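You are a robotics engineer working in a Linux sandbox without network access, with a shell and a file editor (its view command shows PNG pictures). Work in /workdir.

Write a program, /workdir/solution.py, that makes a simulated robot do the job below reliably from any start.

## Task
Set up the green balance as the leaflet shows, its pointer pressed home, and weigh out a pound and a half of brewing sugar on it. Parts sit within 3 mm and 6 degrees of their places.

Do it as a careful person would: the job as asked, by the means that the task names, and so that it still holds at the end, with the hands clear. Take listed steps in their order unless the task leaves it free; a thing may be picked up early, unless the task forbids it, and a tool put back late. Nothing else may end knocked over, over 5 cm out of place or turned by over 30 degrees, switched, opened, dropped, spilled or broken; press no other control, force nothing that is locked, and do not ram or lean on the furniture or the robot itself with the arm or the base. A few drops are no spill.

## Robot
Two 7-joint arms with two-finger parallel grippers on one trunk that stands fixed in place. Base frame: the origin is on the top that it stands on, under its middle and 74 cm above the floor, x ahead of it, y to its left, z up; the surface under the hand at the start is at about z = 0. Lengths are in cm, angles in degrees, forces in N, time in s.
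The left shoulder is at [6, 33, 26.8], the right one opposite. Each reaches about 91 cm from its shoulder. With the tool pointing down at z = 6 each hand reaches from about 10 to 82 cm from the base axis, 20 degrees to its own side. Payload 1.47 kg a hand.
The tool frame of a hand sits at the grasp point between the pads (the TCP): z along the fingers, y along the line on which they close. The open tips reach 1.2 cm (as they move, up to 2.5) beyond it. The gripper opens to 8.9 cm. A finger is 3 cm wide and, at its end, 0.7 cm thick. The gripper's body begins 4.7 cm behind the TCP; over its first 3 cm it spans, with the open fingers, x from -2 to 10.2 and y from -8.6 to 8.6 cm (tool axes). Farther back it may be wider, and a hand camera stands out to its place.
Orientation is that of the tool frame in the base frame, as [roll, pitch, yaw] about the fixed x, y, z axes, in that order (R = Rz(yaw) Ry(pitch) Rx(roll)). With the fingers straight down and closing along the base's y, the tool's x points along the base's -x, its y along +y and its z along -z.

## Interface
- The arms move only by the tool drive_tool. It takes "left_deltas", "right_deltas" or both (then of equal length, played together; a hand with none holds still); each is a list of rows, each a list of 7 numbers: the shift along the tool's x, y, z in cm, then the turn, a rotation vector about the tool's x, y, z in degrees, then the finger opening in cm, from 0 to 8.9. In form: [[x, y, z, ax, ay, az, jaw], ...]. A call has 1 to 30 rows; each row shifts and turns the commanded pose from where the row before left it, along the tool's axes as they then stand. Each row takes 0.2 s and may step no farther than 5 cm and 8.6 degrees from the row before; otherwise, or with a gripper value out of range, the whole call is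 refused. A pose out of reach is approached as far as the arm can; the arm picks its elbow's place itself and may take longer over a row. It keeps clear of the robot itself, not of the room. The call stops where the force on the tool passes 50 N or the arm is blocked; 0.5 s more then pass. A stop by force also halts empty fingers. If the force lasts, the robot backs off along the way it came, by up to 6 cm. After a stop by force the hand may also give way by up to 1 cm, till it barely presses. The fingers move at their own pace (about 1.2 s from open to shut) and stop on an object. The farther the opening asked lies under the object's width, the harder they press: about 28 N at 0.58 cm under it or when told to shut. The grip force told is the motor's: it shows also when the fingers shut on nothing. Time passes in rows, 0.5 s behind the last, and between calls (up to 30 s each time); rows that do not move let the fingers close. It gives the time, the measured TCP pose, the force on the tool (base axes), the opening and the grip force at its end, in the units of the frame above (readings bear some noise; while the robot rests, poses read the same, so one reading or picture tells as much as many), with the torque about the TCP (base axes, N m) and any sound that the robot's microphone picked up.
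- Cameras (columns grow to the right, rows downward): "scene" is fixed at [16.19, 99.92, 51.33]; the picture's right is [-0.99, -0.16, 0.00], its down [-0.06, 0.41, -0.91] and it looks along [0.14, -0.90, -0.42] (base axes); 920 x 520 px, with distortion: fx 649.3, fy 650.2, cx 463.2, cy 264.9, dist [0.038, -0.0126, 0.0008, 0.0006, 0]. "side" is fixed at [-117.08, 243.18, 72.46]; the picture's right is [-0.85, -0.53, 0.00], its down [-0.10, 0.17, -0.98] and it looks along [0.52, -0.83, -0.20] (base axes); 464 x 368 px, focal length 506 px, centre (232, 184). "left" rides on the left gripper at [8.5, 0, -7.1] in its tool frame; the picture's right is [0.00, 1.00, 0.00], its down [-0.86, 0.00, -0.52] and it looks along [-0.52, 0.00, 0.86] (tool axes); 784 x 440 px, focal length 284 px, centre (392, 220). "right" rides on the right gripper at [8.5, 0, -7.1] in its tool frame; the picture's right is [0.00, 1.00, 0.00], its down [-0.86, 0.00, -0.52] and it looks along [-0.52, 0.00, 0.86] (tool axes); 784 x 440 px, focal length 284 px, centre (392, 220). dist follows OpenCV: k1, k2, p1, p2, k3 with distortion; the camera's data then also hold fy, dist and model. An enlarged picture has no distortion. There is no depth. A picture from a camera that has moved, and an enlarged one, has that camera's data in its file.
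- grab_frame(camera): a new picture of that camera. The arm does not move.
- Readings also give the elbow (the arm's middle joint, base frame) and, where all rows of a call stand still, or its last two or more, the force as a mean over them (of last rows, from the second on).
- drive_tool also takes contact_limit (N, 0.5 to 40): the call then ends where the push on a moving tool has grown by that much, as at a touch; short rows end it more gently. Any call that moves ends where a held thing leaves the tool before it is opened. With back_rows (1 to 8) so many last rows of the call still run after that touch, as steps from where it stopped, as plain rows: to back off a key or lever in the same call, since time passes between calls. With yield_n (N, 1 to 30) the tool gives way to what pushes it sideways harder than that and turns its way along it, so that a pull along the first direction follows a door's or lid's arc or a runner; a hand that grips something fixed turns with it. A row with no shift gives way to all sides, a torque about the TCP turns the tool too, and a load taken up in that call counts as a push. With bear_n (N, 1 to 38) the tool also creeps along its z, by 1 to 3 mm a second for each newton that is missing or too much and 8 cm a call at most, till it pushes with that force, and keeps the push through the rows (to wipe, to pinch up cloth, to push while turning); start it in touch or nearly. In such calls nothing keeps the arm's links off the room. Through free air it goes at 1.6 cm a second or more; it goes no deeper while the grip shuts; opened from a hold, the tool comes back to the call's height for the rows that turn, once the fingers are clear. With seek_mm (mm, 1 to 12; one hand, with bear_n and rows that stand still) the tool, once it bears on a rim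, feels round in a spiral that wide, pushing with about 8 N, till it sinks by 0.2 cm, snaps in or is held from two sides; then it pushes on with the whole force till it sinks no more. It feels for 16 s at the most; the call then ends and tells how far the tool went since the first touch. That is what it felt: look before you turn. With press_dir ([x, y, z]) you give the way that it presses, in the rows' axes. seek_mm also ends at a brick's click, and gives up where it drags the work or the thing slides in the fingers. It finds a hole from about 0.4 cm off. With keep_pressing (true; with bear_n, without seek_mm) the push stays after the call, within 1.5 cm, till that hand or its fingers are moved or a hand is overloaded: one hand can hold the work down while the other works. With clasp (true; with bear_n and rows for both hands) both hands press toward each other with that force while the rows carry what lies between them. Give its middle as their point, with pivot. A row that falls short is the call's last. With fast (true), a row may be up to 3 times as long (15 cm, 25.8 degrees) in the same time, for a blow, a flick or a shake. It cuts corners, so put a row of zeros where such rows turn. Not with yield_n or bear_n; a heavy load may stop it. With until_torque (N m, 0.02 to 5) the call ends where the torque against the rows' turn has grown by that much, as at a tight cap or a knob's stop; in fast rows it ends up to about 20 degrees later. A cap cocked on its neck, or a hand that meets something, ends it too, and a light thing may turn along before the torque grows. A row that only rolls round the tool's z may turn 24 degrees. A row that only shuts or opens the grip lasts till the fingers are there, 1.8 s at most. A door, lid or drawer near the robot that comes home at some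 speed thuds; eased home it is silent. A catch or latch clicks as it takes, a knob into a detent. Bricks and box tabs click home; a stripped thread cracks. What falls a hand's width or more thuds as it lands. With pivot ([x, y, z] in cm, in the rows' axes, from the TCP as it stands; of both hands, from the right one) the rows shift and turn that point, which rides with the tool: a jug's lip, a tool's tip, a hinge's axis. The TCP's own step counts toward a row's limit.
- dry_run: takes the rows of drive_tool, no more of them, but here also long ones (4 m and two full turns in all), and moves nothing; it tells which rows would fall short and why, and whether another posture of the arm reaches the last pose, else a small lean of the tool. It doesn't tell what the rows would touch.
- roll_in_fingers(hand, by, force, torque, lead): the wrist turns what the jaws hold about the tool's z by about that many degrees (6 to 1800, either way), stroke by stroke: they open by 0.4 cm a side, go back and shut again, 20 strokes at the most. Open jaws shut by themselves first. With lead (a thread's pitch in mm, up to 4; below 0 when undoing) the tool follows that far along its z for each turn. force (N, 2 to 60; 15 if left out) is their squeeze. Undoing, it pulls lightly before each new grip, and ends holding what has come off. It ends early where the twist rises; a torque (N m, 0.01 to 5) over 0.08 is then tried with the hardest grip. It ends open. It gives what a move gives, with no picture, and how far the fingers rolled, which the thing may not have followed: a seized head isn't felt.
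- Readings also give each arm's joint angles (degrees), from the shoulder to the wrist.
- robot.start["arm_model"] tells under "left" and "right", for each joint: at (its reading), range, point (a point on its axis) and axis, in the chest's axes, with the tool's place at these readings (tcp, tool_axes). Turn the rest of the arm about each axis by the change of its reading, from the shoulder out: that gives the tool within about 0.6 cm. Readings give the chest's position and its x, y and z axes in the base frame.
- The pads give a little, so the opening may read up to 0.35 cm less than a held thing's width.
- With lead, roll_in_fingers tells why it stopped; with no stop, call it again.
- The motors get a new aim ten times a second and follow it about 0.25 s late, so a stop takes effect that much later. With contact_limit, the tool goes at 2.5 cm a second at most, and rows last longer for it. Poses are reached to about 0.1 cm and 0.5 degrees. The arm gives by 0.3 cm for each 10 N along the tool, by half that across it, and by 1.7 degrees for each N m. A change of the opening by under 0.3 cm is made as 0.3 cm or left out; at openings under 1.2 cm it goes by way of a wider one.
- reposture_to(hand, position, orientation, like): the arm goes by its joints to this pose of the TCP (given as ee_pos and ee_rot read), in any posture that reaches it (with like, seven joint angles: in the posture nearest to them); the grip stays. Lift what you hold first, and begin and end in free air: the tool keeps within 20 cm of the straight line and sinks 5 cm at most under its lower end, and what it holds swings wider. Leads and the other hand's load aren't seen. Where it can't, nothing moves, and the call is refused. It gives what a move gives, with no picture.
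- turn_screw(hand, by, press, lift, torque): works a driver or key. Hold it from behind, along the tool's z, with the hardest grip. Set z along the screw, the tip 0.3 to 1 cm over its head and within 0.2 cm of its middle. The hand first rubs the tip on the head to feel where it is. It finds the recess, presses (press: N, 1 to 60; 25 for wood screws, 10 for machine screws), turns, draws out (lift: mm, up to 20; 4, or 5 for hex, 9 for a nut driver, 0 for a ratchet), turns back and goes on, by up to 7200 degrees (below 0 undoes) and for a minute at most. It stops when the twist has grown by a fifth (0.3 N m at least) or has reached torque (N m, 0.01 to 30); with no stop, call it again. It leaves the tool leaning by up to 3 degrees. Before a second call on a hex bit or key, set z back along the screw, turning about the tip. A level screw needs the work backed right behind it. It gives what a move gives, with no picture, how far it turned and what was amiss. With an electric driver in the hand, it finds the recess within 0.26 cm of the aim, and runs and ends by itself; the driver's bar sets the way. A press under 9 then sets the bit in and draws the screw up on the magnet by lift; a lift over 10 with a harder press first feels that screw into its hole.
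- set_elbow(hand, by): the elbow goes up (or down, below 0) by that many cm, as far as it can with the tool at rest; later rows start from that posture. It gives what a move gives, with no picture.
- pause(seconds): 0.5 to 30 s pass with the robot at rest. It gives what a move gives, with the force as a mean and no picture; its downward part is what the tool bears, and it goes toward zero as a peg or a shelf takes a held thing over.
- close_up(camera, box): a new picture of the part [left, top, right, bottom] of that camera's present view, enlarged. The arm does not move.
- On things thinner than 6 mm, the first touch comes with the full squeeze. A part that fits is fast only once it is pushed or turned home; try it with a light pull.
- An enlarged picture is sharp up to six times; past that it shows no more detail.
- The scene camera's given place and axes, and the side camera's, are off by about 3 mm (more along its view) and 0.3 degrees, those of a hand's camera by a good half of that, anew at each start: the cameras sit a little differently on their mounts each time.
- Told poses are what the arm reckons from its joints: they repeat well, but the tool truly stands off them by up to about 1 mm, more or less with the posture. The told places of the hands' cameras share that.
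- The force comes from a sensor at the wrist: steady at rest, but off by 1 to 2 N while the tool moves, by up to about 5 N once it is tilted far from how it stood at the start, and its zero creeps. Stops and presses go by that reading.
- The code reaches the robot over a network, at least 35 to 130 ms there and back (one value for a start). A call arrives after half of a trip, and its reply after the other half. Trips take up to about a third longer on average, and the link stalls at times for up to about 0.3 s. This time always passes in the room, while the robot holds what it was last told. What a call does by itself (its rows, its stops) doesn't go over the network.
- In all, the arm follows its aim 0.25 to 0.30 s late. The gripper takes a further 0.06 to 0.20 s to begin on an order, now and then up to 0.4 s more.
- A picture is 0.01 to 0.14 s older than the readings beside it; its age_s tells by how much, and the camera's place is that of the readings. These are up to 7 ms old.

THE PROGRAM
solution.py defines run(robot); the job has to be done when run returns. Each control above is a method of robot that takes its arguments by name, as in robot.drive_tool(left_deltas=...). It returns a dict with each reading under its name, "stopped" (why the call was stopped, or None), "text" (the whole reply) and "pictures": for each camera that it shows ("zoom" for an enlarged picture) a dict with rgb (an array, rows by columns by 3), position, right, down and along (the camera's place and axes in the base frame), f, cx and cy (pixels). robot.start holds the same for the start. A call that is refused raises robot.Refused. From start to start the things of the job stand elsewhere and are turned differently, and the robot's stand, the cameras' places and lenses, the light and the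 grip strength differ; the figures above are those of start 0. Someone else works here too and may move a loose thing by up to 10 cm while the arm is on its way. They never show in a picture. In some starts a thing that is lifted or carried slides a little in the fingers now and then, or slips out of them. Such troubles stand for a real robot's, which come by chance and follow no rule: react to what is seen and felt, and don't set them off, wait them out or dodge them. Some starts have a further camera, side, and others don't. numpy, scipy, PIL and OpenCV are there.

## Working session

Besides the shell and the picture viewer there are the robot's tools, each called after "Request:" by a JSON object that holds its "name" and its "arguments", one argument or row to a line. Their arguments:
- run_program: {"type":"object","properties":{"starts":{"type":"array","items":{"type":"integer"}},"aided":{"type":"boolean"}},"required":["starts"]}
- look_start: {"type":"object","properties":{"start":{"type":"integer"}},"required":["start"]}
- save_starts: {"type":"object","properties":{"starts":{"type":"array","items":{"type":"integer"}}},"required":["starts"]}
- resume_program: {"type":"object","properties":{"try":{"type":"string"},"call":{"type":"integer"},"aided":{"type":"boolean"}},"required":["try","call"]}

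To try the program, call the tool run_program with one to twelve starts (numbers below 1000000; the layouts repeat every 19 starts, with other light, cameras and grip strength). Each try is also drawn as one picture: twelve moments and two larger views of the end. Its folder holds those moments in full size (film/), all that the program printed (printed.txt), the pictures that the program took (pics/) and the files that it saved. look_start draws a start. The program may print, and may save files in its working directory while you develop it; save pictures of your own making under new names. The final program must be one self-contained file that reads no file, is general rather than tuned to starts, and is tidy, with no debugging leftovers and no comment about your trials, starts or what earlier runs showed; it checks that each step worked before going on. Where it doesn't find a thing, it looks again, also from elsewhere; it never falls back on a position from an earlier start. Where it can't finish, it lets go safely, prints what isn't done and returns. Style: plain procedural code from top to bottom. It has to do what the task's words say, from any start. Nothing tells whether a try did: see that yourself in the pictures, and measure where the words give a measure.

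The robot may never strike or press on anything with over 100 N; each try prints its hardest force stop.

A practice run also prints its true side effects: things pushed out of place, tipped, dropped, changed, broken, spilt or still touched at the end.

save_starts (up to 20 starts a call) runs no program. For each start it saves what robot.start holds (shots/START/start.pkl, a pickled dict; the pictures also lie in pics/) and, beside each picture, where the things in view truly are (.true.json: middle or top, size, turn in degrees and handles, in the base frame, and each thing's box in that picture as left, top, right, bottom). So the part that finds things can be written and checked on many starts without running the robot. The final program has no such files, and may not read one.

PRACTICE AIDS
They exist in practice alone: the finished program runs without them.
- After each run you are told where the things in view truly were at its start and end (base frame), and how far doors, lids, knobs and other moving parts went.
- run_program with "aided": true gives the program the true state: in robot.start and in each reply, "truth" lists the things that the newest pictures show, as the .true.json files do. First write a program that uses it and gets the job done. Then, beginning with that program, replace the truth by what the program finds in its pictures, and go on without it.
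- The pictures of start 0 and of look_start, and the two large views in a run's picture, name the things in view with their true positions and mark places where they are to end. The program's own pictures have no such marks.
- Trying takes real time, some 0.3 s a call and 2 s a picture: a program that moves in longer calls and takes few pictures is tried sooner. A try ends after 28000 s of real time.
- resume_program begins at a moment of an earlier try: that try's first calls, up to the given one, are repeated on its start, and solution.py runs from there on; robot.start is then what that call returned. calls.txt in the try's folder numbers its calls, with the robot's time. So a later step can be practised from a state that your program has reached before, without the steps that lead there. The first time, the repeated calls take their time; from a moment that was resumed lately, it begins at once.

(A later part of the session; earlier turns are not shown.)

Request:
{"name": "run_program", "arguments": {
  "starts": [76,54,56,58,72,71],
  "aided": true
}}

```text
start 76: the program ran to its end; ended at 1425 s after 965 calls; force stops 0; side effects: none; picture: runs/014_start76/film.png
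truly, at the start (base frame, cm): scale plate middle [45.5, 12.5, 3.8], turned -90.0 degrees; round weight dish middle [22.9, 30.8, 1.8], turned 178.0 degrees; long brass pan middle [31.9, -20.8, 2.4], turned 92.0 degrees; one-pound weight middle [45.9, 39.0, 2.1], turned 12.0 degrees; half-pound weight middle [33.4, 45.4, 1.8], turned 142.0 degrees; half-pound brewing sugar pack middle [59.2, -27.3, 2.7], turned -27.0 degrees; half-pound brewing sugar pack middle [23.8, -30.4, 6.8], turned -35.0 degrees; half-pound brewing sugar pack middle [48.0, -14.7, 6.8], turned -109.0 degrees; red pointer middle [41.5, -8.5, 1.6], turned -121.0 degrees; weight spike middle [30.5, 15.0, 8.8], turned to -0.0 degrees (shut -5.0, open 5.0); pan cradle middle [30.5, -5.0, 8.5], turned to -0.0 degrees (shut -5.0, open 5.0); quarter-pound weight middle [47.0, 24.0, 1.8], turned -90.0 degrees; balance beam middle [30.5, 5.0, 6.7], turned to 0.0 degrees (shut -4.0, open 4.0); half-pound granulated sugar pack middle [47.5, -7.0, 5.7], turned -90.0 degrees; balance leaflet middle [62.5, 5.0, 13.3], turned -90.0 degrees; kitchen balance middle [30.5, 5.0, 5.3], turned -90.0 degrees
truly, at the end (base frame, cm): scale plate middle [33.3, 5.0, 11.3], turned -90.0 degrees; round weight dish middle [30.4, 15.1, 9.8], turned 149.0 degrees; long brass pan middle [30.4, -5.0, 10.4], turned 90.0 degrees; one-pound weight middle [30.4, 15.1, 10.6], turned -33.0 degrees; half-pound weight middle [30.5, 14.9, 12.8], turned 78.0 degrees; half-pound brewing sugar pack middle [24.5, -4.9, 15.2], turned -91.0 degrees; half-pound brewing sugar pack middle [30.4, -5.0, 15.2], turned -1.0 degrees; half-pound brewing sugar pack middle [36.4, -4.7, 15.2], turned -87.0 degrees; red pointer middle [30.5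, 5.0, 10.1], turned 7.0 degrees; pan cradle middle [30.5, -5.0, 8.4], turned to 0.2 degrees (shut -5.0, open 5.0); weight spike middle [30.5, 15.0, 8.8], turned to 0.2 degrees (shut -5.0, open 5.0); quarter-pound weight middle [47.0, 24.0, 1.8], turned -90.0 degrees; half-pound granulated sugar pack middle [47.5, -7.0, 5.7], turned -90.0 degrees; balance beam middle [30.5, 5.0, 6.7], turned to -0.2 degrees (shut -4.0, open 4.0); kitchen balance middle [30.5, 5.0, 5.3], turned -90.0 degrees; grey work board middle [35.5, 5.0, 1.1], turned -90.0 degrees
truly, parts that move: weight spike turns from -5 (shut) to 5 (open) degrees: -0 at the start, -4 to 4 on the way, 0.2 at the end; pan cradle turns from -5 (shut) to 5 (open) degrees: -0 at the start, -4 to 4 on the way, 0.2 at the end; balance beam turns from -4 (shut) to 4 (open) degrees: 0 at the start, -4 to 4 on the way, -0.2 at the end
The balance is set up and the sugar weighed out.

start 54: the program ran to its end; ended at 983 s after 641 calls; force stops 0; side effects: none; picture: runs/014_start54/film.png
truly, at the start (base frame, cm): scale plate middle [45.5, 7.5, 3.8], turned -90.0 degrees; round weight dish middle [21.6, 21.1, 1.8], turned -146.0 degrees; long brass pan middle [30.5, -21.5, 2.4], turned -90.0 degrees; one-pound weight middle [47.3, 26.5, 2.1], turned -84.0 degrees; half-pound weight middle [40.2, 31.5, 1.9], turned -94.0 degrees; half-pound brewing sugar pack middle [24.2, -35.2, 6.8], turned -31.0 degrees; half-pound brewing sugar pack middle [39.2, -35.9, 6.8], turned 81.0 degrees; half-pound brewing sugar pack middle [47.5, -21.5, 6.8], turned -90.0 degrees; red pointer middle [42.8, -17.4, 1.6], turned -8.0 degrees; weight spike middle [30.5, 10.0, 8.8], turned to 0.0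 degrees (shut -5.0, open 5.0); balance beam middle [30.5, 0.0, 6.7], turned to -0.0 degrees (shut -4.0, open 4.0); kitchen balance middle [30.5, 0.0, 5.3], turned -90.0 degrees; pan cradle middle [30.5, -10.0, 8.5], turned to 0.0 degrees (shut -5.0, open 5.0); quarter-pound weight middle [47.0, 19.0, 1.8], turned -90.0 degrees; grey work board middle [35.5, 0.0, 1.1], turned -90.0 degrees; half-pound granulated sugar pack middle [47.5, -12.0, 5.7], turned -90.0 degrees
truly, at the end (base frame, cm): scale plate middle [33.3, -0.1, 11.3], turned -90.0 degrees; round weight dish middle [30.5, 10.0, 9.8], turned -157.0 degrees; long brass pan middle [30.5, -10.0, 10.4], turned -90.0 degrees; one-pound weight middle [30.5, 10.0, 10.5], turned -124.0 degrees; half-pound weight middle [30.5, 10.1, 12.8], turned -135.0 degrees; half-pound brewing sugar pack middle [30.4, -9.9, 15.2], turned 0.0 degrees; half-pound brewing sugar pack middle [36.5, -10.0, 15.2], turned 91.0 degrees; half-pound brewing sugar pack middle [24.6, -10.0, 15.2], turned -89.0 degrees; red pointer middle [30.5, 0.0, 10.1], turned -133.0 degrees; weight spike middle [30.5, 10.0, 8.8], turned to 0.0 degrees (shut -5.0, open 5.0); pan cradle middle [30.5, -10.0, 8.5], turned to 0.0 degrees (shut -5.0, open 5.0); quarter-pound weight middle [47.0, 19.0, 1.8], turned -90.0 degrees; half-pound granulated sugar pack middle [47.5, -12.0, 5.7], turned -90.0 degrees; balance beam middle [30.5, 0.0, 6.7], turned to -0.0 degrees (shut -4.0, open 4.0); kitchen balance middle [30.5, 0.0, 5.3], turned -90.0 degrees; grey work board middle [35.5, 0.0, 1.1], turned -90.0 degrees
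truly, parts that move: weight spike turns from -5 (shut) to 5 (open) degrees: 0 at the start, -4 to 4 on the way, 0 at the end; balance beam turns from -4 (shut) to 4 (open) degrees: -0 at the start, -4 to 4 on the way, -0 at the end; pan cradle turns from -5 (shut) to 5 (open) degrees: 0 at the start, -4 to 4 on the way, 0 at the end
The balance is set up and the sugar weighed out.

start 56: the program ran to its end; ended at 1490 s after 1030 calls; force stops 0; side effects: none; picture: runs/014_start56/film.png
truly, at the start (base frame, cm): scale plate middle [45.5, 12.5, 3.8], turned -90.0 degrees; round weight dish middle [37.6, 41.7, 1.8], turned 79.0 degrees; long brass pan middle [26.2, -17.5, 2.4], turned 87.0 degrees; one-pound weight middle [28.8, 23.6, 2.1], turned 110.0 degrees; half-pound weight middle [26.1, 39.1, 1.9], turned -174.0 degrees; half-pound brewing sugar pack middle [29.7, -43.1, 2.7], turned 111.0 degrees; half-pound brewing sugar pack middle [40.9, -32.8, 6.8], turned 14.0 degrees; half-pound brewing sugar pack middle [47.5, -16.5, 6.8], turned -90.0 degrees; red pointer middle [40.3, -1.0, 1.6], turned -160.0 degrees; half-pound granulated sugar pack middle [47.5, -7.0, 5.7], turned -90.0 degrees; weight spike middle [30.5, 15.0, 8.8], turned to 0.0 degrees (shut -5.0, open 5.0); pan cradle middle [30.5, -5.0, 8.5], turned to 0.0 degrees (shut -5.0, open 5.0); balance beam middle [30.5, 5.0, 6.7], turned to -0.0 degrees (shut -4.0, open 4.0); kitchen balance middle [30.5, 5.0, 5.3], turned -90.0 degrees; quarter-pound weight middle [47.0, 24.0, 1.8], turned -90.0 degrees; grey work board middle [35.5, 5.0, 1.1], turned -90.0 degrees
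truly, at the end (base frame, cm): scale plate middle [33.3, 5.0, 11.3], turned -90.0 degrees; round weight dish middle [30.5, 15.0, 9.8], turned 34.0 degrees; long brass pan middle [30.4, -5.0, 10.3], turned 90.0 degrees; one-pound weight middle [30.4, 15.0, 10.6], turned 153.0 degrees; half-pound weight middle [30.5, 15.0, 12.9], turned 125.0 degrees; half-pound brewing sugar pack middle [24.6, -5.0, 15.1], turned 90.0 degrees; half-pound brewing sugar pack middle [30.5, -5.0, 15.1], turned 90.0 degrees; half-pound brewing sugar pack middle [36.6, -5.1, 15.1], turned -90.0 degrees; red pointer middle [30.5, 5.0, 10.1], turned -145.0 degrees; pan cradle middle [30.5, -5.0, 8.4], turned to 0.4 degrees (shut -5.0, open 5.0); weight spike middle [30.5, 15.0, 8.8], turned to 0.4 degrees (shut -5.0, open 5.0); quarter-pound weight middle [47.0, 24.0, 1.8], turned -90.0 degrees; half-pound granulated sugar pack middle [47.5, -7.0, 5.7], turned -90.0 degrees; balance beam middle [30.5, 5.0, 6.7], turned to -0.4 degrees (shut -4.0, open 4.0); kitchen balance middle [30.5, 5.0, 5.3], turned -90.0 degrees; grey work board middle [35.5, 5.0, 1.1], turned -90.0 degrees
truly, parts that move: weight spike turns from -5 (shut) to 5 (open) degrees: 0 at the start, -4 to 4 on the way, 0.4 at the end; pan cradle turns from -5 (shut) to 5 (open) degrees: 0 at the start, -4 to 4 on the way, 0.4 at the end; balance beam turns from -4 (shut) to 4 (open) degrees: -0 at the start, -4 to 4 on the way, -0.4 at the end
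The balance is set up and the sugar weighed out.

start 58: the program ran to its end; ended at 1017 s after 669 calls; force stops 0; side effects: none; picture: runs/014_start58/film.png
truly, at the start (base frame, cm): scale plate middle [45.5, 12.5, 3.8], turned -90.0 degrees; round weight dish middle [21.9, 34.3, 1.8], turned 68.0 degrees; long brass pan middle [30.4, -17.9, 2.4], turned 91.0 degrees; one-pound weight middle [42.3, 44.5, 2.1], turned 171.0 degrees; half-pound weight middle [35.3, 37.8, 1.9], turned -179.0 degrees; half-pound brewing sugar pack middle [23.2, -26.2, 6.8], turned 75.0 degrees; half-pound brewing sugar pack middle [33.0, -31.8, 6.8], turned 10.0 degrees; half-pound brewing sugar pack middle [47.5, -16.5, 6.8], turned -90.0 degrees; red pointer middle [41.2, -10.8, 1.6], turned 59.0 degrees; weight spike middle [30.5, 15.0, 8.8], turned to 0.0 degrees (shut -5.0, open 5.0); pan cradle middle [30.5, -5.0, 8.5], turned to 0.0 degrees (shut -5.0, open 5.0); balance beam middle [30.5, 5.0, 6.7], turned to -0.0 degrees (shut -4.0, open 4.0); half-pound granulated sugar pack middle [47.5, -7.0, 5.7], turned -90.0 degrees; kitchen balance middle [30.5, 5.0, 5.3], turned -90.0 degrees; grey work board middle [35.5, 5.0, 1.1], turned -90.0 degrees; quarter-pound weight middle [47.0, 24.0, 1.8], turned -90.0 degrees
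truly, at the end (base frame, cm): scale plate middle [33.4, 5.0, 11.3], turned -90.0 degrees; round weight dish middle [30.6, 15.0, 9.7], turned 29.0 degrees; long brass pan middle [30.5, -5.0, 10.5], turned 90.0 degrees; one-pound weight middle [30.5, 15.1, 10.5], turned 117.0 degrees; half-pound weight middle [30.6, 15.0, 12.7], turned 132.0 degrees; half-pound brewing sugar pack middle [24.6, -5.0, 15.3], turned 90.0 degrees; half-pound brewing sugar pack middle [36.5, -5.0, 15.3], turned 90.0 degrees; half-pound brewing sugar pack middle [30.5, -4.8, 15.3], turned -90.0 degrees; red pointer middle [30.5, 5.0, 10.1], turned 134.0 degrees; pan cradle middle [30.5, -5.0, 8.5], turned to -0.3 degrees (shut -5.0, open 5.0); weight spike middle [30.5, 15.0, 8.7], turned to -0.3 degrees (shut -5.0, open 5.0); quarter-pound weight middle [47.0, 24.0, 1.8], turned -90.0 degrees; half-pound granulated sugar pack middle [47.5, -7.0, 5.7], turned -90.0 degrees; balance beam middle [30.5, 5.0, 6.7], turned to 0.3 degrees (shut -4.0, open 4.0); kitchen balance middle [30.5, 5.0, 5.3], turned -90.0 degrees; grey work board middle [35.5, 5.0, 1.1], turned -90.0 degrees
truly, parts that move: weight spike turns from -5 (shut) to 5 (open) degrees: 0 at the start, -4 to 4 on the way, -0.3 at the end; pan cradle turns from -5 (shut) to 5 (open) degrees: 0 at the start, -4 to 4 on the way, -0.3 at the end; balance beam turns from -4 (shut) to 4 (open) degrees: -0 at the start, -4 to 4 on the way, 0.3 at the end
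The balance is set up and the sugar weighed out.

start 72: the program ran to its end; ended at 859 s after 336 calls; force stops 0; side effects: none; picture: runs/014_start72/film.png
truly, at the start (base frame, cm): scale plate middle [45.5, 17.5, 3.8], turned -90.0 degrees; round weight dish middle [27.0, 42.7, 1.8], turned 114.0 degrees; long brass pan middle [18.4, -2.8, 2.2], turned -8.0 degrees; one-pound weight middle [48.7, 36.3, 2.1], turned 122.0 degrees; half-pound weight middle [37.9, 49.1, 1.9], turned -41.0 degrees; half-pound brewing sugar pack middle [26.2, -22.5, 6.8], turned -76.0 degrees; half-pound brewing sugar pack middle [48.1, -18.9, 6.8], turned -167.0 degrees; half-pound brewing sugar pack middle [37.9, -11.3, 6.8], turned -2.0 degrees; red pointer middle [49.0, 10.2, 1.6], turned -56.0 degrees; weight spike middle [30.5, 20.0, 8.8], turned to 0.0 degrees (shut -5.0, open 5.0); quarter-pound weight middle [47.0, 29.0, 1.8], turned -90.0 degrees; half-pound granulated sugar pack middle [47.5, -2.0, 5.7], turned -90.0 degrees; pan cradle middle [30.5, 0.0, 8.5], turned to 0.0 degrees (shut -5.0, open 5.0); balance leaflet middle [62.5, 10.0, 13.3], turned -90.0 degrees; balance beam middle [30.5, 10.0, 6.7], turned to -0.0 degrees (shut -4.0, open 4.0); kitchen balance middle [30.5, 10.0, 5.3], turned -90.0 degrees
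truly, at the end (base frame, cm): scale plate middle [33.3, 10.1, 11.3], turned -90.0 degrees; round weight dish middle [27.0, 42.7, 1.8], turned 114.0 degrees; long brass pan middle [18.4, -2.8, 2.2], turned -8.0 degrees; one-pound weight middle [48.7, 36.3, 2.1], turned 122.0 degrees; half-pound weight middle [37.9, 49.1, 1.9], turned -41.0 degrees; half-pound brewing sugar pack middle [26.2, -22.5, 6.8], turned -76.0 degrees; half-pound brewing sugar pack middle [48.1, -18.9, 6.8], turned -167.0 degrees; half-pound brewing sugar pack middle [37.9, -11.3, 6.8], turned -2.0 degrees; red pointer middle [52.2, 20.1, 0.8], turned -173.0 degrees; pan cradle middle [30.5, 0.0, 8.5], turned to 0.0 degrees (shut -5.0, open 5.0); weight spike middle [30.5, 20.0, 8.8], turned to 0.0 degrees (shut -5.0, open 5.0); half-pound granulated sugar pack middle [47.5, -2.0, 5.7], turned -90.0 degrees; quarter-pound weight middle [47.0, 29.0, 1.8], turned -90.0 degrees; balance beam middle [30.5, 10.0, 6.7], turned to -0.0 degrees (shut -4.0, open 4.0); kitchen balance middle [30.5, 10.0, 5.3], turned -90.0 degrees; grey work board middle [35.5, 10.0, 1.1], turned -90.0 degrees
truly, parts that move: weight spike turns from -5 (shut) to 5 (open) degrees: 0 at the start, 0 to 0 on the way, 0 at the end; pan cradle turns from -5 (shut) to 5 (open) degrees: 0 at the start, 0 to 0 on the way, 0 at the end; balance beam turns from -4 (shut) to 4 (open) degrees: -0 at the start, -0 to -0 on the way, -0 at the end
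Not done: the pointer could not be set home. Still to be put in place: pointer, weight dish, pan, one-pound weight, half-pound weight, first pack of brewing sugar, second pack of brewing sugar, third pack of brewing sugar.

start 71: the program ran to its end; ended at 860 s after 582 calls; force stops 0; side effects: none; picture: runs/014_start71/film.png
truly, at the start (base frame, cm): scale plate middle [45.5, 7.5, 3.8], turned -90.0 degrees; round weight dish middle [19.8, 29.3, 1.8], turned -39.0 degrees; long brass pan middle [23.0, -22.6, 2.4], turned -69.0 degrees; one-pound weight middle [31.7, 27.4, 2.1], turned 79.0 degrees; half-pound weight middle [35.0, 41.1, 1.6], turned 178.0 degrees; half-pound brewing sugar pack middle [41.1, -37.7, 6.8], turned 41.0 degrees; half-pound brewing sugar pack middle [31.6, -39.5, 6.8], turned -76.0 degrees; half-pound brewing sugar pack middle [46.1, -20.0, 6.8], turned -90.0 degrees; red pointer middle [48.4, 12.4, 1.6], turned 164.0 degrees; pan cradle middle [30.5, -10.0, 8.5], turned to -0.0 degrees (shut -5.0, open 5.0); weight spike middle [30.5, 10.0, 8.8], turned to -0.0 degrees (shut -5.0, open 5.0); quarter-pound weight middle [47.0, 19.0, 1.8], turned -90.0 degrees; half-pound granulated sugar pack middle [47.5, -12.0, 5.7], turned -90.0 degrees; balance beam middle [30.5, 0.0, 6.7], turned to 0.0 degrees (shut -4.0, open 4.0); balance leaflet middle [62.5, 0.0, 13.3], turned -90.0 degrees; kitchen balance middle [30.5, 0.0, 5.3], turned -90.0 degrees
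truly, at the end (base frame, cm): scale plate middle [33.3, 0.0, 11.3], turned -90.0 degrees; round weight dish middle [30.5, 10.0, 9.8], turned -66.0 degrees; long brass pan middle [30.4, -10.0, 10.3], turned -90.0 degrees; one-pound weight middle [30.5, 10.1, 10.6], turned 49.0 degrees; half-pound weight middle [30.5, 10.0, 12.9], turned 117.0 degrees; half-pound brewing sugar pack middle [30.6, -10.0, 15.1], turned 90.0 degrees; half-pound brewing sugar pack middle [24.5, -9.9, 15.1], turned 0.0 degrees; half-pound brewing sugar pack middle [36.5, -10.0, 15.1], turned -90.0 degrees; red pointer middle [30.5, 0.0, 10.1], turned 170.0 degrees; weight spike middle [30.5, 10.0, 8.8], turned to 0.4 degrees (shut -5.0, open 5.0); pan cradle middle [30.5, -10.0, 8.4], turned to 0.4 degrees (shut -5.0, open 5.0); quarter-pound weight middle [47.0, 19.0, 1.8], turned -90.0 degrees; half-pound granulated sugar pack middle [47.5, -12.0, 5.7], turned -90.0 degrees; balance beam middle [30.5, 0.0, 6.7], turned to -0.4 degrees (shut -4.0, open 4.0); kitchen balance middle [30.5, 0.0, 5.3], turned -90.0 degrees; grey work board middle [35.5, 0.0, 1.1], turned -90.0 degrees
truly, parts that move: pan cradle turns from -5 (shut) to 5 (open) degrees: -0 at the start, -4 to 4 on the way, 0.4 at the end; weight spike turns from -5 (shut) to 5 (open) degrees: -0 at the start, -4 to 4 on the way, 0.4 at the end; balance beam turns from -4 (shut) to 4 (open) degrees: 0 at the start, -4 to 4 on the way, -0.4 at the end
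The balance is set up and the sugar weighed out.
```

```bash
cd /workdir; cut -c1-210 runs/014_start72/log.txt | sed -n 14,70p
```

```text
[71]  search scale plate [45.75 17.28  3.89] tilt 2 yaw 180 sup [0.  0.8]  7s
[71]  search pointer [49.22  9.94  1.63] tilt 90 yaw -46 sup [0.7  0.54]  5s
[83]  search scale plate [45.68 17.28  3.82] tilt 1 yaw 180 sup [0.   0.85] err [ 0.18 -0.22  0.02] true tilt 0 yaw -90.0 1s
[85]  plan scale plate 0s left cost 0.0 w 0.4 open 2.6 pick [45.66 17.31  6.2 ] lean 1@113 cam -90 place [33.46  9.84 13.68] lean 0@-91 cam -90 goal [33.46  9.84  8.4 ] in [0. 0. 4.] up [0. 0. 4.]
[96]  pick True 0.85 [0.01 0.   0.  ] w 0.4 25.6
[101]  hold 0.56 0.52 0.81 0.81 shift [ 0.17 -0.    0.24] [ 0.1 -1.5  0.1] err [ 0.15 -0.4   0.4 ] true tilt 0 yaw -90.0
[104]    STOP left [33.29, 10.16, 14.38] F [0.1, -0.1, 0.7] w 0.4 row 12 (left changed by as much as was asked; th  
[105]    STOP left [33.34, 10.12, 14.36] F [-0.9, -2.3, 0.3] w 0.4 row 3 (left changed by as much as was asked; the  
[106]    STOP left [33.34, 10.15, 14.36] F [0.0, -0.7, 0.4] w 0.4 row 4 (left changed by as much as was asked; the  
[107]    STOP left [33.31, 10.14, 14.35] F [-0.3, 0.1, 0.9] w 0.4 row 3 (left changed by as much as was asked; the  
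[107]  lower short 0.44 of 1.20 F [-0.3, 0.1, 0.9] off [ 0.01 -0.1 ]
[121]  seat_error scale plat 0.32 0.56 0.50 0.57 0.93 0.93 [ 0.02  0.08 -0.02] [33.48  9.91 11.28] tilt 0 yaw 0 err [ 0.18 -0.19 -0.02] true tilt 0 yaw -90.0
[121] == scale plate True tries 1 t=193
[131]  search pointer [48.95  9.81  1.63] tilt 90 yaw -46 sup [0.9  0.62] err [ 0.15 -0.19  0.03] true tilt 89 yaw -138.0 0s
[144]    dry: right hand would fall short: row 13, 14, 15, 16 (row 13: the arm would meet the other arm; short by 0.9 cm and 8.0 degrees; anothe
[145]    dry: right hand would fall short: row 14, 15, 16 (row 14: the arm would meet the other arm; short by 3.0 cm and 17.0 degrees; another p
[146]  plan pointer 5s left cost 10.5 w 0.5 open 2.7 pick [49.66  9.06  4.08] lean 20@-46 cam 134 place [30.02  7.47 11.38] lean 70@-105 cam -105 goal [30.66  9.84  7.55] in [0. 0. 4.] up [0. 0. 4.]
[147]  plan pointer 0s left cost 1.3 w 0.5 open 2.7 pick [49.71  9.02  3.71] lean 0@-136 cam -46 place [49.71  9.02 23.71] lean 0@-136 cam -46 goal [47.02 11.84 21.63] in [0. 0. 4.] up [0. 0. 4.]
[148]  plan pointer 0s left cost 3.9 w 0.5 open 2.7 pick [49.71  9.02  3.61] lean 0@-136 cam 134 place [57.58 45.82  2.71] lean 0@-90 cam -0 goal [61.48 45.82  0.73] in [0. 0. 4.] up [0. 0. 4.]
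[149]  plan pointer 1s left cost 4.5 w 0.5 open 2.7 pick [57.32 45.82  2.89] lean 50@-180 cam -0 place [28.5   9.84 11.72] lean 40@180 cam 180 goal [30.66  9.84  7.55] in [0. 0. 4.] up [0. 0. 4.]
[163]  pick True 0.76 [-0.03  0.01  0.  ] w 0.44 25.3
[164]    RSTOP left [53.06, 15.37, 9.25] stopped (left hand): the held thing left the tool; the commanded pose is now the measured one None
[164]  put_down FAILED
[181] == REVIEW tilt 0 0.38 0.45 0.55 0.45 0.39 [True, False, False, False, False, False, False, False, False] [8.8]
[190]  search pointer [52.38 19.86  0.73] tilt 90 yaw 89 sup [0.74 0.6 ] err [ 0.18 -0.24 -0.07] true tilt 87 yaw -173.0 2s
[198]  search pointer [52.4  19.84  0.73] tilt 90 yaw 88 sup [0.77 0.63] err [ 0.2  -0.26 -0.07] true tilt 87 yaw -173.0 0s
[207]  search pointer [52.43 19.84  0.73] tilt 90 yaw 88 sup [0.74 0.64] err [ 0.23 -0.26 -0.07] true tilt 87 yaw -173.0 2s
[208]  plan pointer 2s None
[208]  plan pointer 4s None
[208]  plan pointer 3s None
[208]  plan pointer 4s None
[208]  plan pointer 3s None
[208]  plan pointer 4s None
[208]  plan pointer 6s None
[208]  plan pointer 6s None
[208]  plan pointer 7s None
[208]  plan pointer 5s None
[208]  plan pointer 6s None
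[208]  plan pointer 5s None
[217]  search pointer [52.4  19.85  0.73] tilt 90 yaw 88 sup [0.8  0.63] err [ 0.2  -0.25 -0.07] true tilt 87 yaw -173.0 0s
[218]  plan pointer 2s None
[218]  plan pointer 4s None
[218]  plan pointer 4s None
[218]  plan pointer 3s None
[218]  plan pointer 3s None
[218]  plan pointer 3s None
[218]  plan pointer 4s None
[218]  plan pointer 8s None
[218]  plan pointer 6s None
[218]  plan pointer 5s None
[218]  plan pointer 5s None
[218]  plan pointer 5s None
[227]  search pointer [52.39 19.85  0.73] tilt 90 yaw 88 sup [0.81 0.64] err [ 0.19 -0.25 -0.07] true tilt 87 yaw -173.0 0s
[228]  plan pointer 2s None
[228]  plan pointer 4s None
[228]  plan pointer 4s None
[228]  plan pointer 3s None
```

```bash
cd /workdir && for s in 76 54 56 58 71; do echo "--- $s"; grep -E "==|FAILED|FELL|MOVED|False|None|RSTOP|REFUSED|thud|blocked|real|CRASH" runs/014_start$s/log.txt | grep -v "True tries 1" | cut -c1-150 | head -24; done
```

```text
--- 76
[138]  plan pointer 3s None
[138]  plan pointer 8s None
[155] == NUDGE [-2.5  -4.33  0.  ]
[253] == press True
[253] == pointer True tries 2 t=397
[334]  pick False 0.01 [-0.01 -0.    0.  ] w 8.88 0.0
[396] == pan True tries 2 t=604
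[561]    RSTOP right [35.08, -14.54, 24.6] stopped (right hand): the held thing left the tool; the commanded pose is now the measured one None
[561]  put_down FAILED
[589] == REVIEW tilt 1 0.27 0.30 0.35 0.42 0.47  [True, True, True, np.True_, True, True, False, False, False] [8.1]
[649] == first pack of brewing sugar True tries 2 t=971
[668]  plan second pack  0s None
[685]    RSTOP right [35.21, -19.87, 8.06] stopped (right hand): the held thing left the tool; the commanded pose is now the measured one None
[685]  put_down FAILED
[724] == REVIEW tilt 1 0.26 0.29 0.33 0.39 0.44  [True, True, True, np.True_, True, True, np.True_, False, False] [8.1]
[750]  plan second pack  0s None
[751]  plan second pack  0s None
[751]  plan second pack  0s None
[751]  plan second pack  0s None
[752]  plan second pack  0s None
[753]  plan second pack  0s None
[758]  plan second pack  0s None
[759]  plan second pack  0s None
[852] == second pack of brewing sugar True tries 3 t=1257
--- 54
[130]  plan pointer 3s None
[268] == press True
[268] == pointer True tries 2 t=427
[641] real 1276 cpu 144 repostures 351
--- 56
[71]  search one-pound we None sup [0. 0.]  14s
[157]  plan pointer 3s None
[167]  pick False 0.00 [0. 0. 0.] w 3.61 0.0
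[178]  search pointer None sup [0. 0.] TRUE [([49.0, 4.3, 1.6], 90)] 0s
[222] REFUSED reposture_to left [28.42  5.44 20.84] it found no way there; nothing moved
[224] REFUSED reposture_to left [28.54  5.39 17.55] it found no way there; nothing moved
[226] REFUSED reposture_to left [28.13  5.68 14.77] it found no way there; nothing moved
[245] REFUSED reposture_to left [28.57  5.48 21.8 ] it found no way there; nothing moved
[275] == press True
[275] == pointer True tries 2 t=422
[453]  plan half-pound w 0s None
[535] == half-pound weight True tries 2 t=789
[638]  plan third pack o 0s None
[696]  pick False 0.79 [ 0.    0.06 -0.  ] w 7.48 0.1
[724]    RSTOP right [39.93, -32.45, 14.33] stopped (right hand): the held thing left the tool; the commanded pose is now the measured one None
[724]  put_down FAILED
[771] == REVIEW tilt 1 0.29 0.32 0.34 0.41 0.46  [True, True, True, np.True_, True, True, np.True_, np.True_, False] [8.1]
[800]  plan third pack o 0s None
[861]    RSTOP right [34.2, -21.0, 14.46] stopped (right hand): the held thing left the tool; the commanded pose is now the measured one None
[861]  put_down FAILED
[907] == REVIEW tilt 1 0.29 0.31 0.35 0.42 0.47  [True, True, True, np.True_, True, True, np.True_, np.True_, False] [8.1]
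[935]  plan third pack o 1s None
[1014] == third pack of brewing sugar True tries 7 t=1468
[1030] real 1765 cpu 192 repostures 572
--- 58
[132]  plan pointer 3s None
[134]  plan pointer 3s None
[260] == press True
[260] == pointer True tries 2 t=408
[669] real 1388 cpu 130 repostures 337
--- 71
[209] == press True
[582] real 1097 cpu 98 repostures 324
```

```bash
cd /workdir && awk -F'[][]' '$2>=525 && $2<=860' runs/014_start76/log.txt | grep -v "None$" | cut -c1-220 | head -60
```

```text
[531]  seat_error half-pound 0.17 0.31 0.34 0.52 0.50 0.50 [-0.03 -0.06  0.06] [30.24 15.15 12.16] tilt 0 yaw 0 err [-0.26  0.25  0.06] true tilt 0 yaw 78.0
[531] == half-pound weight True tries 1 t=804
[545]  search first pack o [ 23.66 -30.25   6.8 ] tilt 0 yaw -125 sup [1.02 0.76] err [-0.14  0.15  0.  ] true tilt 0 yaw -35.0 0s
[547]  plan first pack o 0s right cost 0.4 w 5.3 open 7.5 pick [ 23.76 -30.32  11.22] lean 10@-35 cam 145 place [36.37 -4.8  20.32] lean 10@-0 cam 180 goal [36.24 -4.8  10.  ] in [0. 0. 4.] up [0. 0. 4.]
[557]  pick True 0.83 [-0.01  0.02 -0.  ] w 5.32 16.5
[561]  put_down FAILED
[589]  seat_error pan 0.47 0.35 0.38 0.53 0.62 0.62 [ 0.   -0.06  0.  ] [30.24 -4.86 11.1 ] tilt 2 yaw -0 err [-0.16  0.14 -0.  ] true tilt 0 yaw 90.0
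[589] == REVIEW tilt 1 0.27 0.30 0.35 0.42 0.47  [True, True, True, np.True_, True, True, False, False, False] [8.1]
[599]  search first pack o [ 39.11 -14.87   7.31] tilt 32 yaw 86 sup [0.   0.56] err [-0.19  0.23  0.01] true tilt 34 yaw -4.0 6s
[607]  search first pack o [ 39.06 -14.89   7.23] tilt 33 yaw 86 sup [0.  0.7] err [-0.24  0.21 -0.07] true tilt 34 yaw -4.0 8s
[616]  search first pack o [ 47.81 -14.52   6.8 ] tilt 0 yaw 73 sup [0.89 0.64] err [-0.19  0.18  0.  ] true tilt 0 yaw -108.0 0s
[618]  plan first pack o 0s right cost 0.7 w 5.3 open 6.3 pick [ 47.81 -14.52  11.23] lean 0@-86 cam 163 place [36.24 -4.8  20.33] lean 0@-0 cam 180 goal [36.24 -4.8  10.  ] in [0. 0. 4.] up [0. 0. 4.]
[628]  pick True 0.83 [-0.05  0.04  0.  ] w 5.32 16.6
[634]  hold 0.37 0.34 0.55 0.54 shift [-0.12 -0.02 -0.03] [-0.3 -0.6 -0.1] err [-0.23  0.13  0.03] true tilt 0 yaw -90.0
[637]  lower short 0.03 of 2.60 F [-0.1, -0.2, -1.0] off [-0.04 -0.03]
[649]  seat_error first pack 0.08 0.43 0.47 0.53 0.58 0.53 [-0.02 -0.06 -0.11] [36.22 -4.86 15.79] tilt 0 yaw 0 err [-0.18  0.14 -0.11] true tilt 0 yaw -90.0
[649] == first pack of brewing sugar True tries 2 t=971
[658]  search second pack  [ 44.04 -15.22   3.45] tilt 90 yaw -4 sup [0.86 0.67] err [-0.16  0.18 -0.15] true tilt 90 yaw 0.0 3s
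[667]  search second pack  [ 44.02 -15.24   3.45] tilt 90 yaw -4 sup [0.9 0.7] err [-0.18  0.16 -0.15] true tilt 90 yaw 0.0 0s
[669]  plan second pack  0s right cost 1.1 w 5.3 open 7.5 pick [ 40.75 -15.03   4.17] lean 10@-4 cam 176 place [ 40.75 -15.03  24.17] lean 10@-4 cam 176 goal [ 38.13 -14.85  23.45] in [0. 0. 4.] up [0. 0. 4.]
[670]  plan second pack  0s right cost 5.2 w 5.3 open 6.3 pick [ 40.88 -15.03   4.14] lean 20@-4 cam -4 place [ 38.21 -23.5    3.65] lean 70@-90 cam 90 goal [ 38.21 -22.81   0.9 ] in [0. 0. 4.] up [0. 0. 4.]
[682]  pick True 0.68 [-0.14  0.05  0.  ] w 5.32 16.6
[685]  put_down FAILED
[715]  seat_error first pack 0.04 0.43 0.47 0.53 0.64 0.56 [-0.03 -0.01 -0.02] [36.21 -4.82 15.88] tilt 0 yaw 0 err [-0.19  0.18 -0.02] true tilt 0 yaw -90.0
[724]  seat_error pan 0.54 0.34 0.39 0.54 0.52 0.55 [-0.13  0.01  0.18] [30.11 -4.78 11.28] tilt 2 yaw -0 err [-0.29  0.22  0.18] true tilt 0 yaw 90.0
[724] == REVIEW tilt 1 0.26 0.29 0.33 0.39 0.44  [True, True, True, np.True_, True, True, np.True_, False, False] [8.1]
[733]  search second pack  [ 36.3  -13.01   3.45] tilt 90 yaw 30 sup [0.77 0.57] err [-0.2   0.29 -0.15] true tilt 90 yaw 0.0 3s
[741]  search second pack  [ 36.29 -13.01   3.45] tilt 90 yaw 30 sup [0.89 0.67] err [-0.21  0.29 -0.15] true tilt 90 yaw 0.0 0s
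[749]  search second pack  [ 36.31 -13.02   3.45] tilt 90 yaw 30 sup [0.81 0.67] err [-0.19  0.28 -0.15] true tilt 90 yaw 0.0 0s
[751]  plan second pack  0s right cost 4.9 w 5.3 open 6.3 pick [ 33.16 -14.87   4.14] lean 20@-150 cam 30 place [ 33.16 -14.87  24.14] lean 20@-150 cam 30 goal [ 31.22 -16.01  23.45] in [-1. -1.  5.] up [-1. -1.  5.]
[752]  plan second pack  0s right cost 4.6 w 5.3 open 6.3 pick [ 33.16 -14.87   4.14] lean 20@-150 cam 30 place [ 41.87 -22.81   4.14] lean 20@-0 cam -180 goal [ 44.11 -22.81   3.45] in [-1. -1.  5.] up [-1. -1.  5.]
[753]  plan second pack  0s right cost 3.2 w 5.3 open 6.3 pick [ 33.16 -14.87   4.14] lean 20@-150 cam 30 place [ 40.8  -25.39   4.14] lean 20@-45 cam 135 goal [ 42.39 -26.98   3.45] in [-1. -1.  5.] up [-1. -1.  5.]
[754]  plan second pack  0s right cost 4.6 w 5.3 open 6.3 pick [ 33.16 -14.87   4.14] lean 20@-150 cam 30 place [ 40.8  -20.22   4.14] lean 20@45 cam -135 goal [ 42.39 -18.63   3.45] in [-1. -1.  5.] up [-1. -1.  5.]
[755]    dry: right hand would fall short: row 6, 7, 8 (row 6: the arm would meet the robot's body; short by 2.5 cm and 8.0 degrees; another pos
[756]    dry: right hand would fall short: row 6, 7, 8, 9 (row 6: the arm would meet the robot's body; short by 2.5 cm and 8.0 degrees; another 
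[757]    dry: right hand would fall short: row 6, 7, 8, 9 (row 6: the arm would meet the robot's body; short by 5.1 cm and 15.0 degrees; another
[758]    dry: right hand would fall short: row 6, 7, 8, 9, 10, 11 (row 6: the arm would meet the robot's body; short by 5.1 cm and 15.0 degrees;
[759]  plan second pack  0s right cost 3.1 w 5.3 open 6.3 pick [ 33.16 -14.87   4.14] lean 20@-150 cam 30 place [ 38.21 -26.46   4.14] lean 20@-90 cam 90 goal [ 38.21 -28.71   3.45] in [-1. -1.  5.] up [-1. -1.  5.]
[760]  plan second pack  0s right cost 3.9 w 5.3 open 6.3 pick [ 33.16 -14.87   4.14] lean 20@-150 cam 30 place [ 38.21 -19.16   4.14] lean 20@90 cam -90 goal [ 38.21 -16.91   3.45] in [-1. -1.  5.] up [-1. -1.  5.]
[761]  plan second pack  0s right cost 2.8 w 5.3 open 7.5 pick [ 38.21 -27.14   3.82] lean 60@-90 cam 90 place [29.87 -4.79 20.23] lean 30@180 cam 180 goal [30.24 -4.79 10.  ] in [0. 0. 4.] up [0. 0. 4.]
[776]  pick True 0.67 [-0.01 -0.05  0.  ] w 5.29 16.8
[789]  hold 0.25 0.00 0.69 0.69 shift [ 0.25 -0.03  0.19] [-0.3 -4.1 -0.1] err [-0.19  0.07  0.1 ] true tilt 94 yaw 91.0
[792]    STOP right [38.32, -18.99, 4.22] F [-0.6, -0.7, -2.5] w 5.29 row 10 (right changed by as much as was asked; t  
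[792]  lower short 0.27 of 0.60 F [-0.6, -0.7, -2.5] off [ 0.02 -0.  ]
[809]  search second pack  [ 38.26 -22.67   3.45] tilt 90 yaw -90 sup [0.86 0.67] err [-0.14  0.23 -0.15] true tilt 90 yaw 1.0 0s
[811]  plan second pack  0s right cost 2.8 w 5.3 open 7.5 pick [ 38.25 -27.01   3.82] lean 60@-90 cam 90 place [29.87 -4.79 20.23] lean 30@180 cam 180 goal [30.24 -4.79 10.  ] in [0. 0. 4.] up [0. 0. 4.]
[825]  pick True 0.72 [-0.02  0.06  0.  ] w 5.29 16.2
[836]  hold 0.37 0.35 0.69 0.68 shift [ 0.15 -0.03  0.09] [ 0.3 -1.9 -0.2] err [-0.14  0.13 -0.14] true tilt 1 yaw -1.0
[839]  lower short -0.06 of 2.60 F [-0.5, -0.4, -3.0] off [0.02 0.04]
[852]  seat_error second pac 0.32 0.45 0.44 0.57 0.56 0.60 [-0.11 -0.23 -0.11] [30.13 -5.03 15.78] tilt 3 yaw -0 err [-0.27 -0.13 -0.12] true tilt 0 yaw -1.0
[852] == second pack of brewing sugar True tries 3 t=1257
```

```bash
cd /workdir && awk -F'[][]' '($2>=440 && $2<=535) || ($2>=630 && $2<=1015)' runs/014_start56/log.txt | grep -v "None$" | cut -c1-220 | head -70
```

```text
[452]  search half-pound w [26.17 39.22  1.9 ] tilt 0 yaw -66 sup [0.95 0.72] err [0.07 0.12 0.  ] true tilt 0 yaw -174.0 0s
[454]  plan half-pound w 0s left cost 0.1 w 4.6 open 6.8 pick [26.36 39.47  3.71] lean 10@54 cam -126 place [26.36 39.47 23.71] lean 10@54 cam -126 goal [26.17 39.22 20.9 ] in [0. 0. 4.] up [0. 0. 4.]
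[455]  plan half-pound w 0s left cost 0.1 w 4.6 open 6.8 pick [26.12 39.53  3.71] lean 10@99 cam -81 place [40.57 41.51  3.71] lean 10@90 cam -90 goal [40.57 41.19  0.9 ] in [0. 0. 4.] up [0. 0. 4.]
[467]  pick True 0.68 [0.03 0.03 0.  ] w 4.59 16.3
[473]  hold 0.00 0.00 0.87 0.88 shift [ 0.02 -0.04 -0.13] [-0.2  0.2 -0. ] err [0.16 0.15 0.05] true tilt 0 yaw 178.0
[476]  lower short 0.10 of 0.60 F [0.3, -0.7, -0.2] off [-0.03  0.02]
[491]  search half-pound w [40.56 41.17  1.9 ] tilt 0 yaw -81 sup [0.9  0.71] err [0.16 0.17 0.  ] true tilt 0 yaw 178.0 0s
[493]  plan half-pound w 0s left cost 0.0 w 4.6 open 6.8 pick [40.56 41.17  3.74] lean 0@-171 cam -66 place [30.55 15.19 13.94] lean 0@84 cam -120 goal [30.55 15.19 11.1 ] in [0. 0. 4.] up [0. 0. 4.]
[510]  pick True 0.67 [-0.08  0.04  0.  ] w 4.56 16.0
[517]  hold 0.14 0.23 0.69 0.69 shift [-0.01  0.01 -0.08] [ 0.2 -0.8 -0. ] err [0.17 0.2  0.05] true tilt 0 yaw 125.0
[520]    STOP left [30.41, 15.09, 13.9] F [0.1, -0.4, -2.5] w 4.56 row 22 (left changed by as much as was asked; th  
[520]  lower short 0.03 of 2.90 F [0.1, -0.4, -2.5] off [0. 0.]
[535]  seat_error half-pound 0.13 0.34 0.37 0.50 0.47 0.47 [ 0.01 -0.02  0.1 ] [30.56 15.17 12.2 ] tilt 0 yaw 1 err [0.06 0.17 0.1 ] true tilt 0 yaw 125.0
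[535] == half-pound weight True tries 2 t=789
[637]  search third pack o [ 29.62 -42.92   2.55] tilt 90 yaw -69 sup [0.81 0.64] err [-0.08  0.18 -0.15] true tilt 90 yaw 111.0 0s
[639]  plan third pack o 0s right cost 0.0 w 5.3 open 7.5 pick [ 30.97 -46.37   3.28] lean 0@-170 cam -69 place [ 30.97 -46.37  23.28] lean 0@-170 cam -69 goal [ 27.47 -37.43  22.55] in [0. 0. 4.] up [0. 0. 4.]
[640]  plan third pack o 0s right cost 4.0 w 5.3 open 7.5 pick [ 30.07 -44.09   3.24] lean 20@-69 cam -69 place [ 40.16 -44.22   7.15] lean 70@120 cam -60 goal [ 40.51 -44.81  -0.  ] in [0. 0. 4.] up [0. 0. 4.]
[654]  pick True 0.67 [0.12 0.18 0.  ] w 5.32 16.9
[661]  hold 0.04 0.00 0.57 0.50 shift [-0.01  0.   -0.24] [-0.2 -0.3 -0.2] err [ 0.08  0.31 -0.06] true tilt 1 yaw -60.0
[664]  lower short -0.03 of 0.60 F [-0.6, 0.6, -1.3] off [0.07 0.02]
[681]  search third pack o [ 40.53 -44.89   5.9 ] tilt 0 yaw 121 sup [0.86 0.65] err [0.03 0.21 0.  ] true tilt 0 yaw -60.0 0s
[683]  plan third pack o 0s right cost 0.0 w 5.3 open 7.5 pick [ 40.53 -44.89  10.33] lean 0@-46 cam 121 place [24.54 -4.8  20.33] lean 0@-20 cam 180 goal [24.54 -4.8  10.  ] in [0. 0. 4.] up [0. 0. 4.]
[694]    STOP right [40.45, -45.0, 14.35] F [0.2, 0.3, 0.0] w 4.68 row 11 (right the held thing left the tool; the   
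[696]  pick False 0.79 [ 0.    0.06 -0.  ] w 7.48 0.1
[709]  search third pack o [ 40.56 -44.66   5.9 ] tilt 0 yaw 120 sup [0.87 0.66] err [-0.04  0.14  0.  ] true tilt 0 yaw -60.0 0s
[711]  plan third pack o 0s right cost 0.0 w 5.3 open 7.5 pick [ 40.56 -44.66  10.33] lean 0@-46 cam -60 place [24.54 -4.8  20.33] lean 0@-51 cam -0 goal [24.54 -4.8  10.  ] in [0. 0. 4.] up [0. 0. 4.]
[723]  pick True 0.80 [ 0.1  -0.01  0.  ] w 5.29 16.1
[724]  put_down FAILED
[754]  seat_error second pac 0.27 0.40 0.32 0.48 0.49 0.49 [-0.03  0.22 -0.08] [30.51 -4.59 15.82] tilt 3 yaw 0 err [ 0.01  0.31 -0.08] true tilt 0 yaw 90.0
[762]  seat_error first pack 0.40 0.47 0.37 0.53 0.52 0.55 [-0.26  0.18 -0.07] [36.28 -4.63 15.83] tilt 6 yaw 0 err [-0.22  0.47 -0.07] true tilt 0 yaw -90.0
[771]  seat_error pan 0.51 0.42 0.40 0.48 0.51 0.52 [-0.13  0.03  0.1 ] [30.41 -4.78 11.2 ] tilt 2 yaw 0 err [-0.09  0.12  0.1 ] true tilt 0 yaw 90.0
[771] == REVIEW tilt 1 0.29 0.32 0.34 0.41 0.46  [True, True, True, np.True_, True, True, np.True_, np.True_, False] [8.1]
[781]  search third pack o [ 37.96 -32.26   3.45] tilt 90 yaw 111 sup [0.74 0.55] err [-0.04  0.14 -0.15] true tilt 90 yaw -111.0 5s
[789]  search third pack o [ 37.94 -32.26   3.45] tilt 90 yaw 111 sup [0.85 0.66] err [-0.06  0.14 -0.15] true tilt 90 yaw -111.0 0s
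[799]  search third pack o [ 37.96 -32.28   3.45] tilt 90 yaw 111 sup [0.83 0.64] err [-0.04  0.12 -0.15] true tilt 90 yaw -111.0 0s
[801]  plan third pack o 0s right cost 0.8 w 5.3 open 7.5 pick [ 37.61 -31.34   4.18] lean 0@-42 cam 111 place [ 37.61 -31.34  24.18] lean 0@-42 cam 111 goal [ 40.06 -37.79  23.45] in [0. 0. 4.] up [0. 0. 4.]
[802]  plan third pack o 0s right cost 2.7 w 5.3 open 7.5 pick [ 36.48 -28.38   4.01] lean 40@111 cam -69 place [ 41.05 -42.96  10.07] lean 50@-15 cam -15 goal [ 40.51 -42.81  -0.  ] in [0. 0. 4.] up [0. 0. 4.]
[816]  pick True 0.70 [0.07 0.08 0.  ] w 5.29 17.1
[825]  hold 0.03 0.27 0.79 0.79 shift [0.08 0.03 0.01] [ 0.6 -2.9 -0.2] err [0.02 0.19 0.  ] true tilt 0 yaw -15.0
[828]    STOP right [40.75, -43.03, 10.3] F [-1.5, 1.8, -1.8] w 5.29 row 12 (right changed by as much as was asked; t  
[828]  lower short 0.14 of 0.60 F [-1.5, 1.8, -1.8] off [ 0.02 -0.03]
[846]  search third pack o [ 40.76 -42.89   5.9 ] tilt 0 yaw 165 sup [0.92 0.72] err [-0.04  0.21  0.  ] true tilt 0 yaw -16.0 0s
[848]  plan third pack o 0s right cost 0.1 w 5.3 open 7.5 pick [ 40.76 -42.89  10.33] lean 0@-172 cam 75 place [24.54 -4.8  20.33] lean 0@155 cam 180 goal [24.54 -4.8  10.  ] in [0. 0. 4.] up [0. 0. 4.]
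[859]  pick True 0.80 [0.02 0.01 0.  ] w 5.29 16.4
[861]  put_down FAILED
[890]  seat_error second pac 0.22 0.40 0.39 0.47 0.47 0.48 [-0.02 -0.17 -0.05] [30.52 -4.98 15.84] tilt 3 yaw 0 err [ 0.02 -0.08 -0.06] true tilt 0 yaw 90.0
[898]  seat_error first pack 0.39 0.43 0.42 0.49 0.50 0.52 [ 0.14 -0.28 -0.09] [36.67 -5.09 15.81] tilt 2 yaw 0 err [ 0.17  0.01 -0.09] true tilt 0 yaw -90.0
[907]  seat_error pan 0.58 0.42 0.42 0.43 0.50 0.49 [-0.14  0.04  0.13] [30.4  -4.77 11.22] tilt 2 yaw 0 err [-0.1   0.13  0.12] true tilt 0 yaw 90.0
[907] == REVIEW tilt 1 0.29 0.31 0.35 0.42 0.47  [True, True, True, np.True_, True, True, np.True_, np.True_, False] [8.1]
[917]  search third pack o [ 35.36 -19.96   3.45] tilt 90 yaw 114 sup [0.8  0.63] err [ 0.06  0.24 -0.15] true tilt 90 yaw 24.0 3s
[925]  search third pack o [ 35.25 -20.     3.45] tilt 90 yaw 115 sup [0.81 0.67] err [-0.05  0.2  -0.15] true tilt 90 yaw 24.0 0s
[934]  search third pack o [ 35.37 -19.97   3.45] tilt 90 yaw 114 sup [0.85 0.68] err [ 0.07  0.23 -0.15] true tilt 90 yaw 24.0 0s
[936]  plan third pack o 0s right cost 1.0 w 5.3 open 7.5 pick [ 36.76 -23.07   4.18] lean 0@-97 cam 114 place [ 36.76 -23.07  24.18] lean 0@-97 cam 114 goal [ 37.79 -25.35  23.45] in [0. 0. 4.] up [0. 0. 4.]
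[937]  plan third pack o 0s right cost 4.0 w 5.3 open 7.5 pick [ 36.66 -22.84   4.14] lean 20@114 cam 114 place [ 38.7  -23.48   3.65] lean 70@-75 cam 105 goal [ 38.52 -22.81   0.9 ] in [0. 0. 4.] up [0. 0. 4.]
[950]  pick True 0.71 [-0.03 -0.09  0.  ] w 5.29 16.3
[958]  hold 0.15 0.00 0.39 0.39 shift [-0.02  0.01 -0.1 ] [ 0.1 -0.2  0.1] err [ 0.08  0.17 -0.02] true tilt 0 yaw 15.0
[961]  lower short -0.00 of 0.60 F [-1.7, -0.2, -2.6] off [ 0.01 -0.03]
[980]  search third pack o [ 38.49 -22.82   6.8 ] tilt 0 yaw 105 sup [0.97 0.71] err [0.09 0.18 0.  ] true tilt 0 yaw 15.0 0s
[982]  plan third pack o 0s right cost 0.1 w 5.3 open 7.5 pick [ 38.49 -22.82  11.23] lean 0@-151 cam 105 place [24.54 -4.8  20.33] lean 0@8 cam 180 goal [24.54 -4.8  10.  ] in [0. 0. 4.] up [0. 0. 4.]
[994]  pick True 0.85 [-0.03  0.07  0.  ] w 5.29 16.0
[999]  hold 0.34 0.33 0.68 0.67 shift [-0.03 -0.01  0.73] [-0.1 -0.3 -0.1] err [ 0.09  0.19 -0.01] true tilt 0 yaw 90.0
[1002]  lower short 0.04 of 3.30 F [0.0, -0.2, 0.1] off [0.04 0.02]
[1014]  seat_error third pack 0.30 0.46 0.36 0.55 0.59 0.60 [-0.03 -0.24 -0.14] [24.51 -5.04 15.06] tilt 3 yaw -0 err [-0.09 -0.04 -0.04] true tilt 0 yaw 90.0
[1014] == third pack of brewing sugar True tries 7 t=1468
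```

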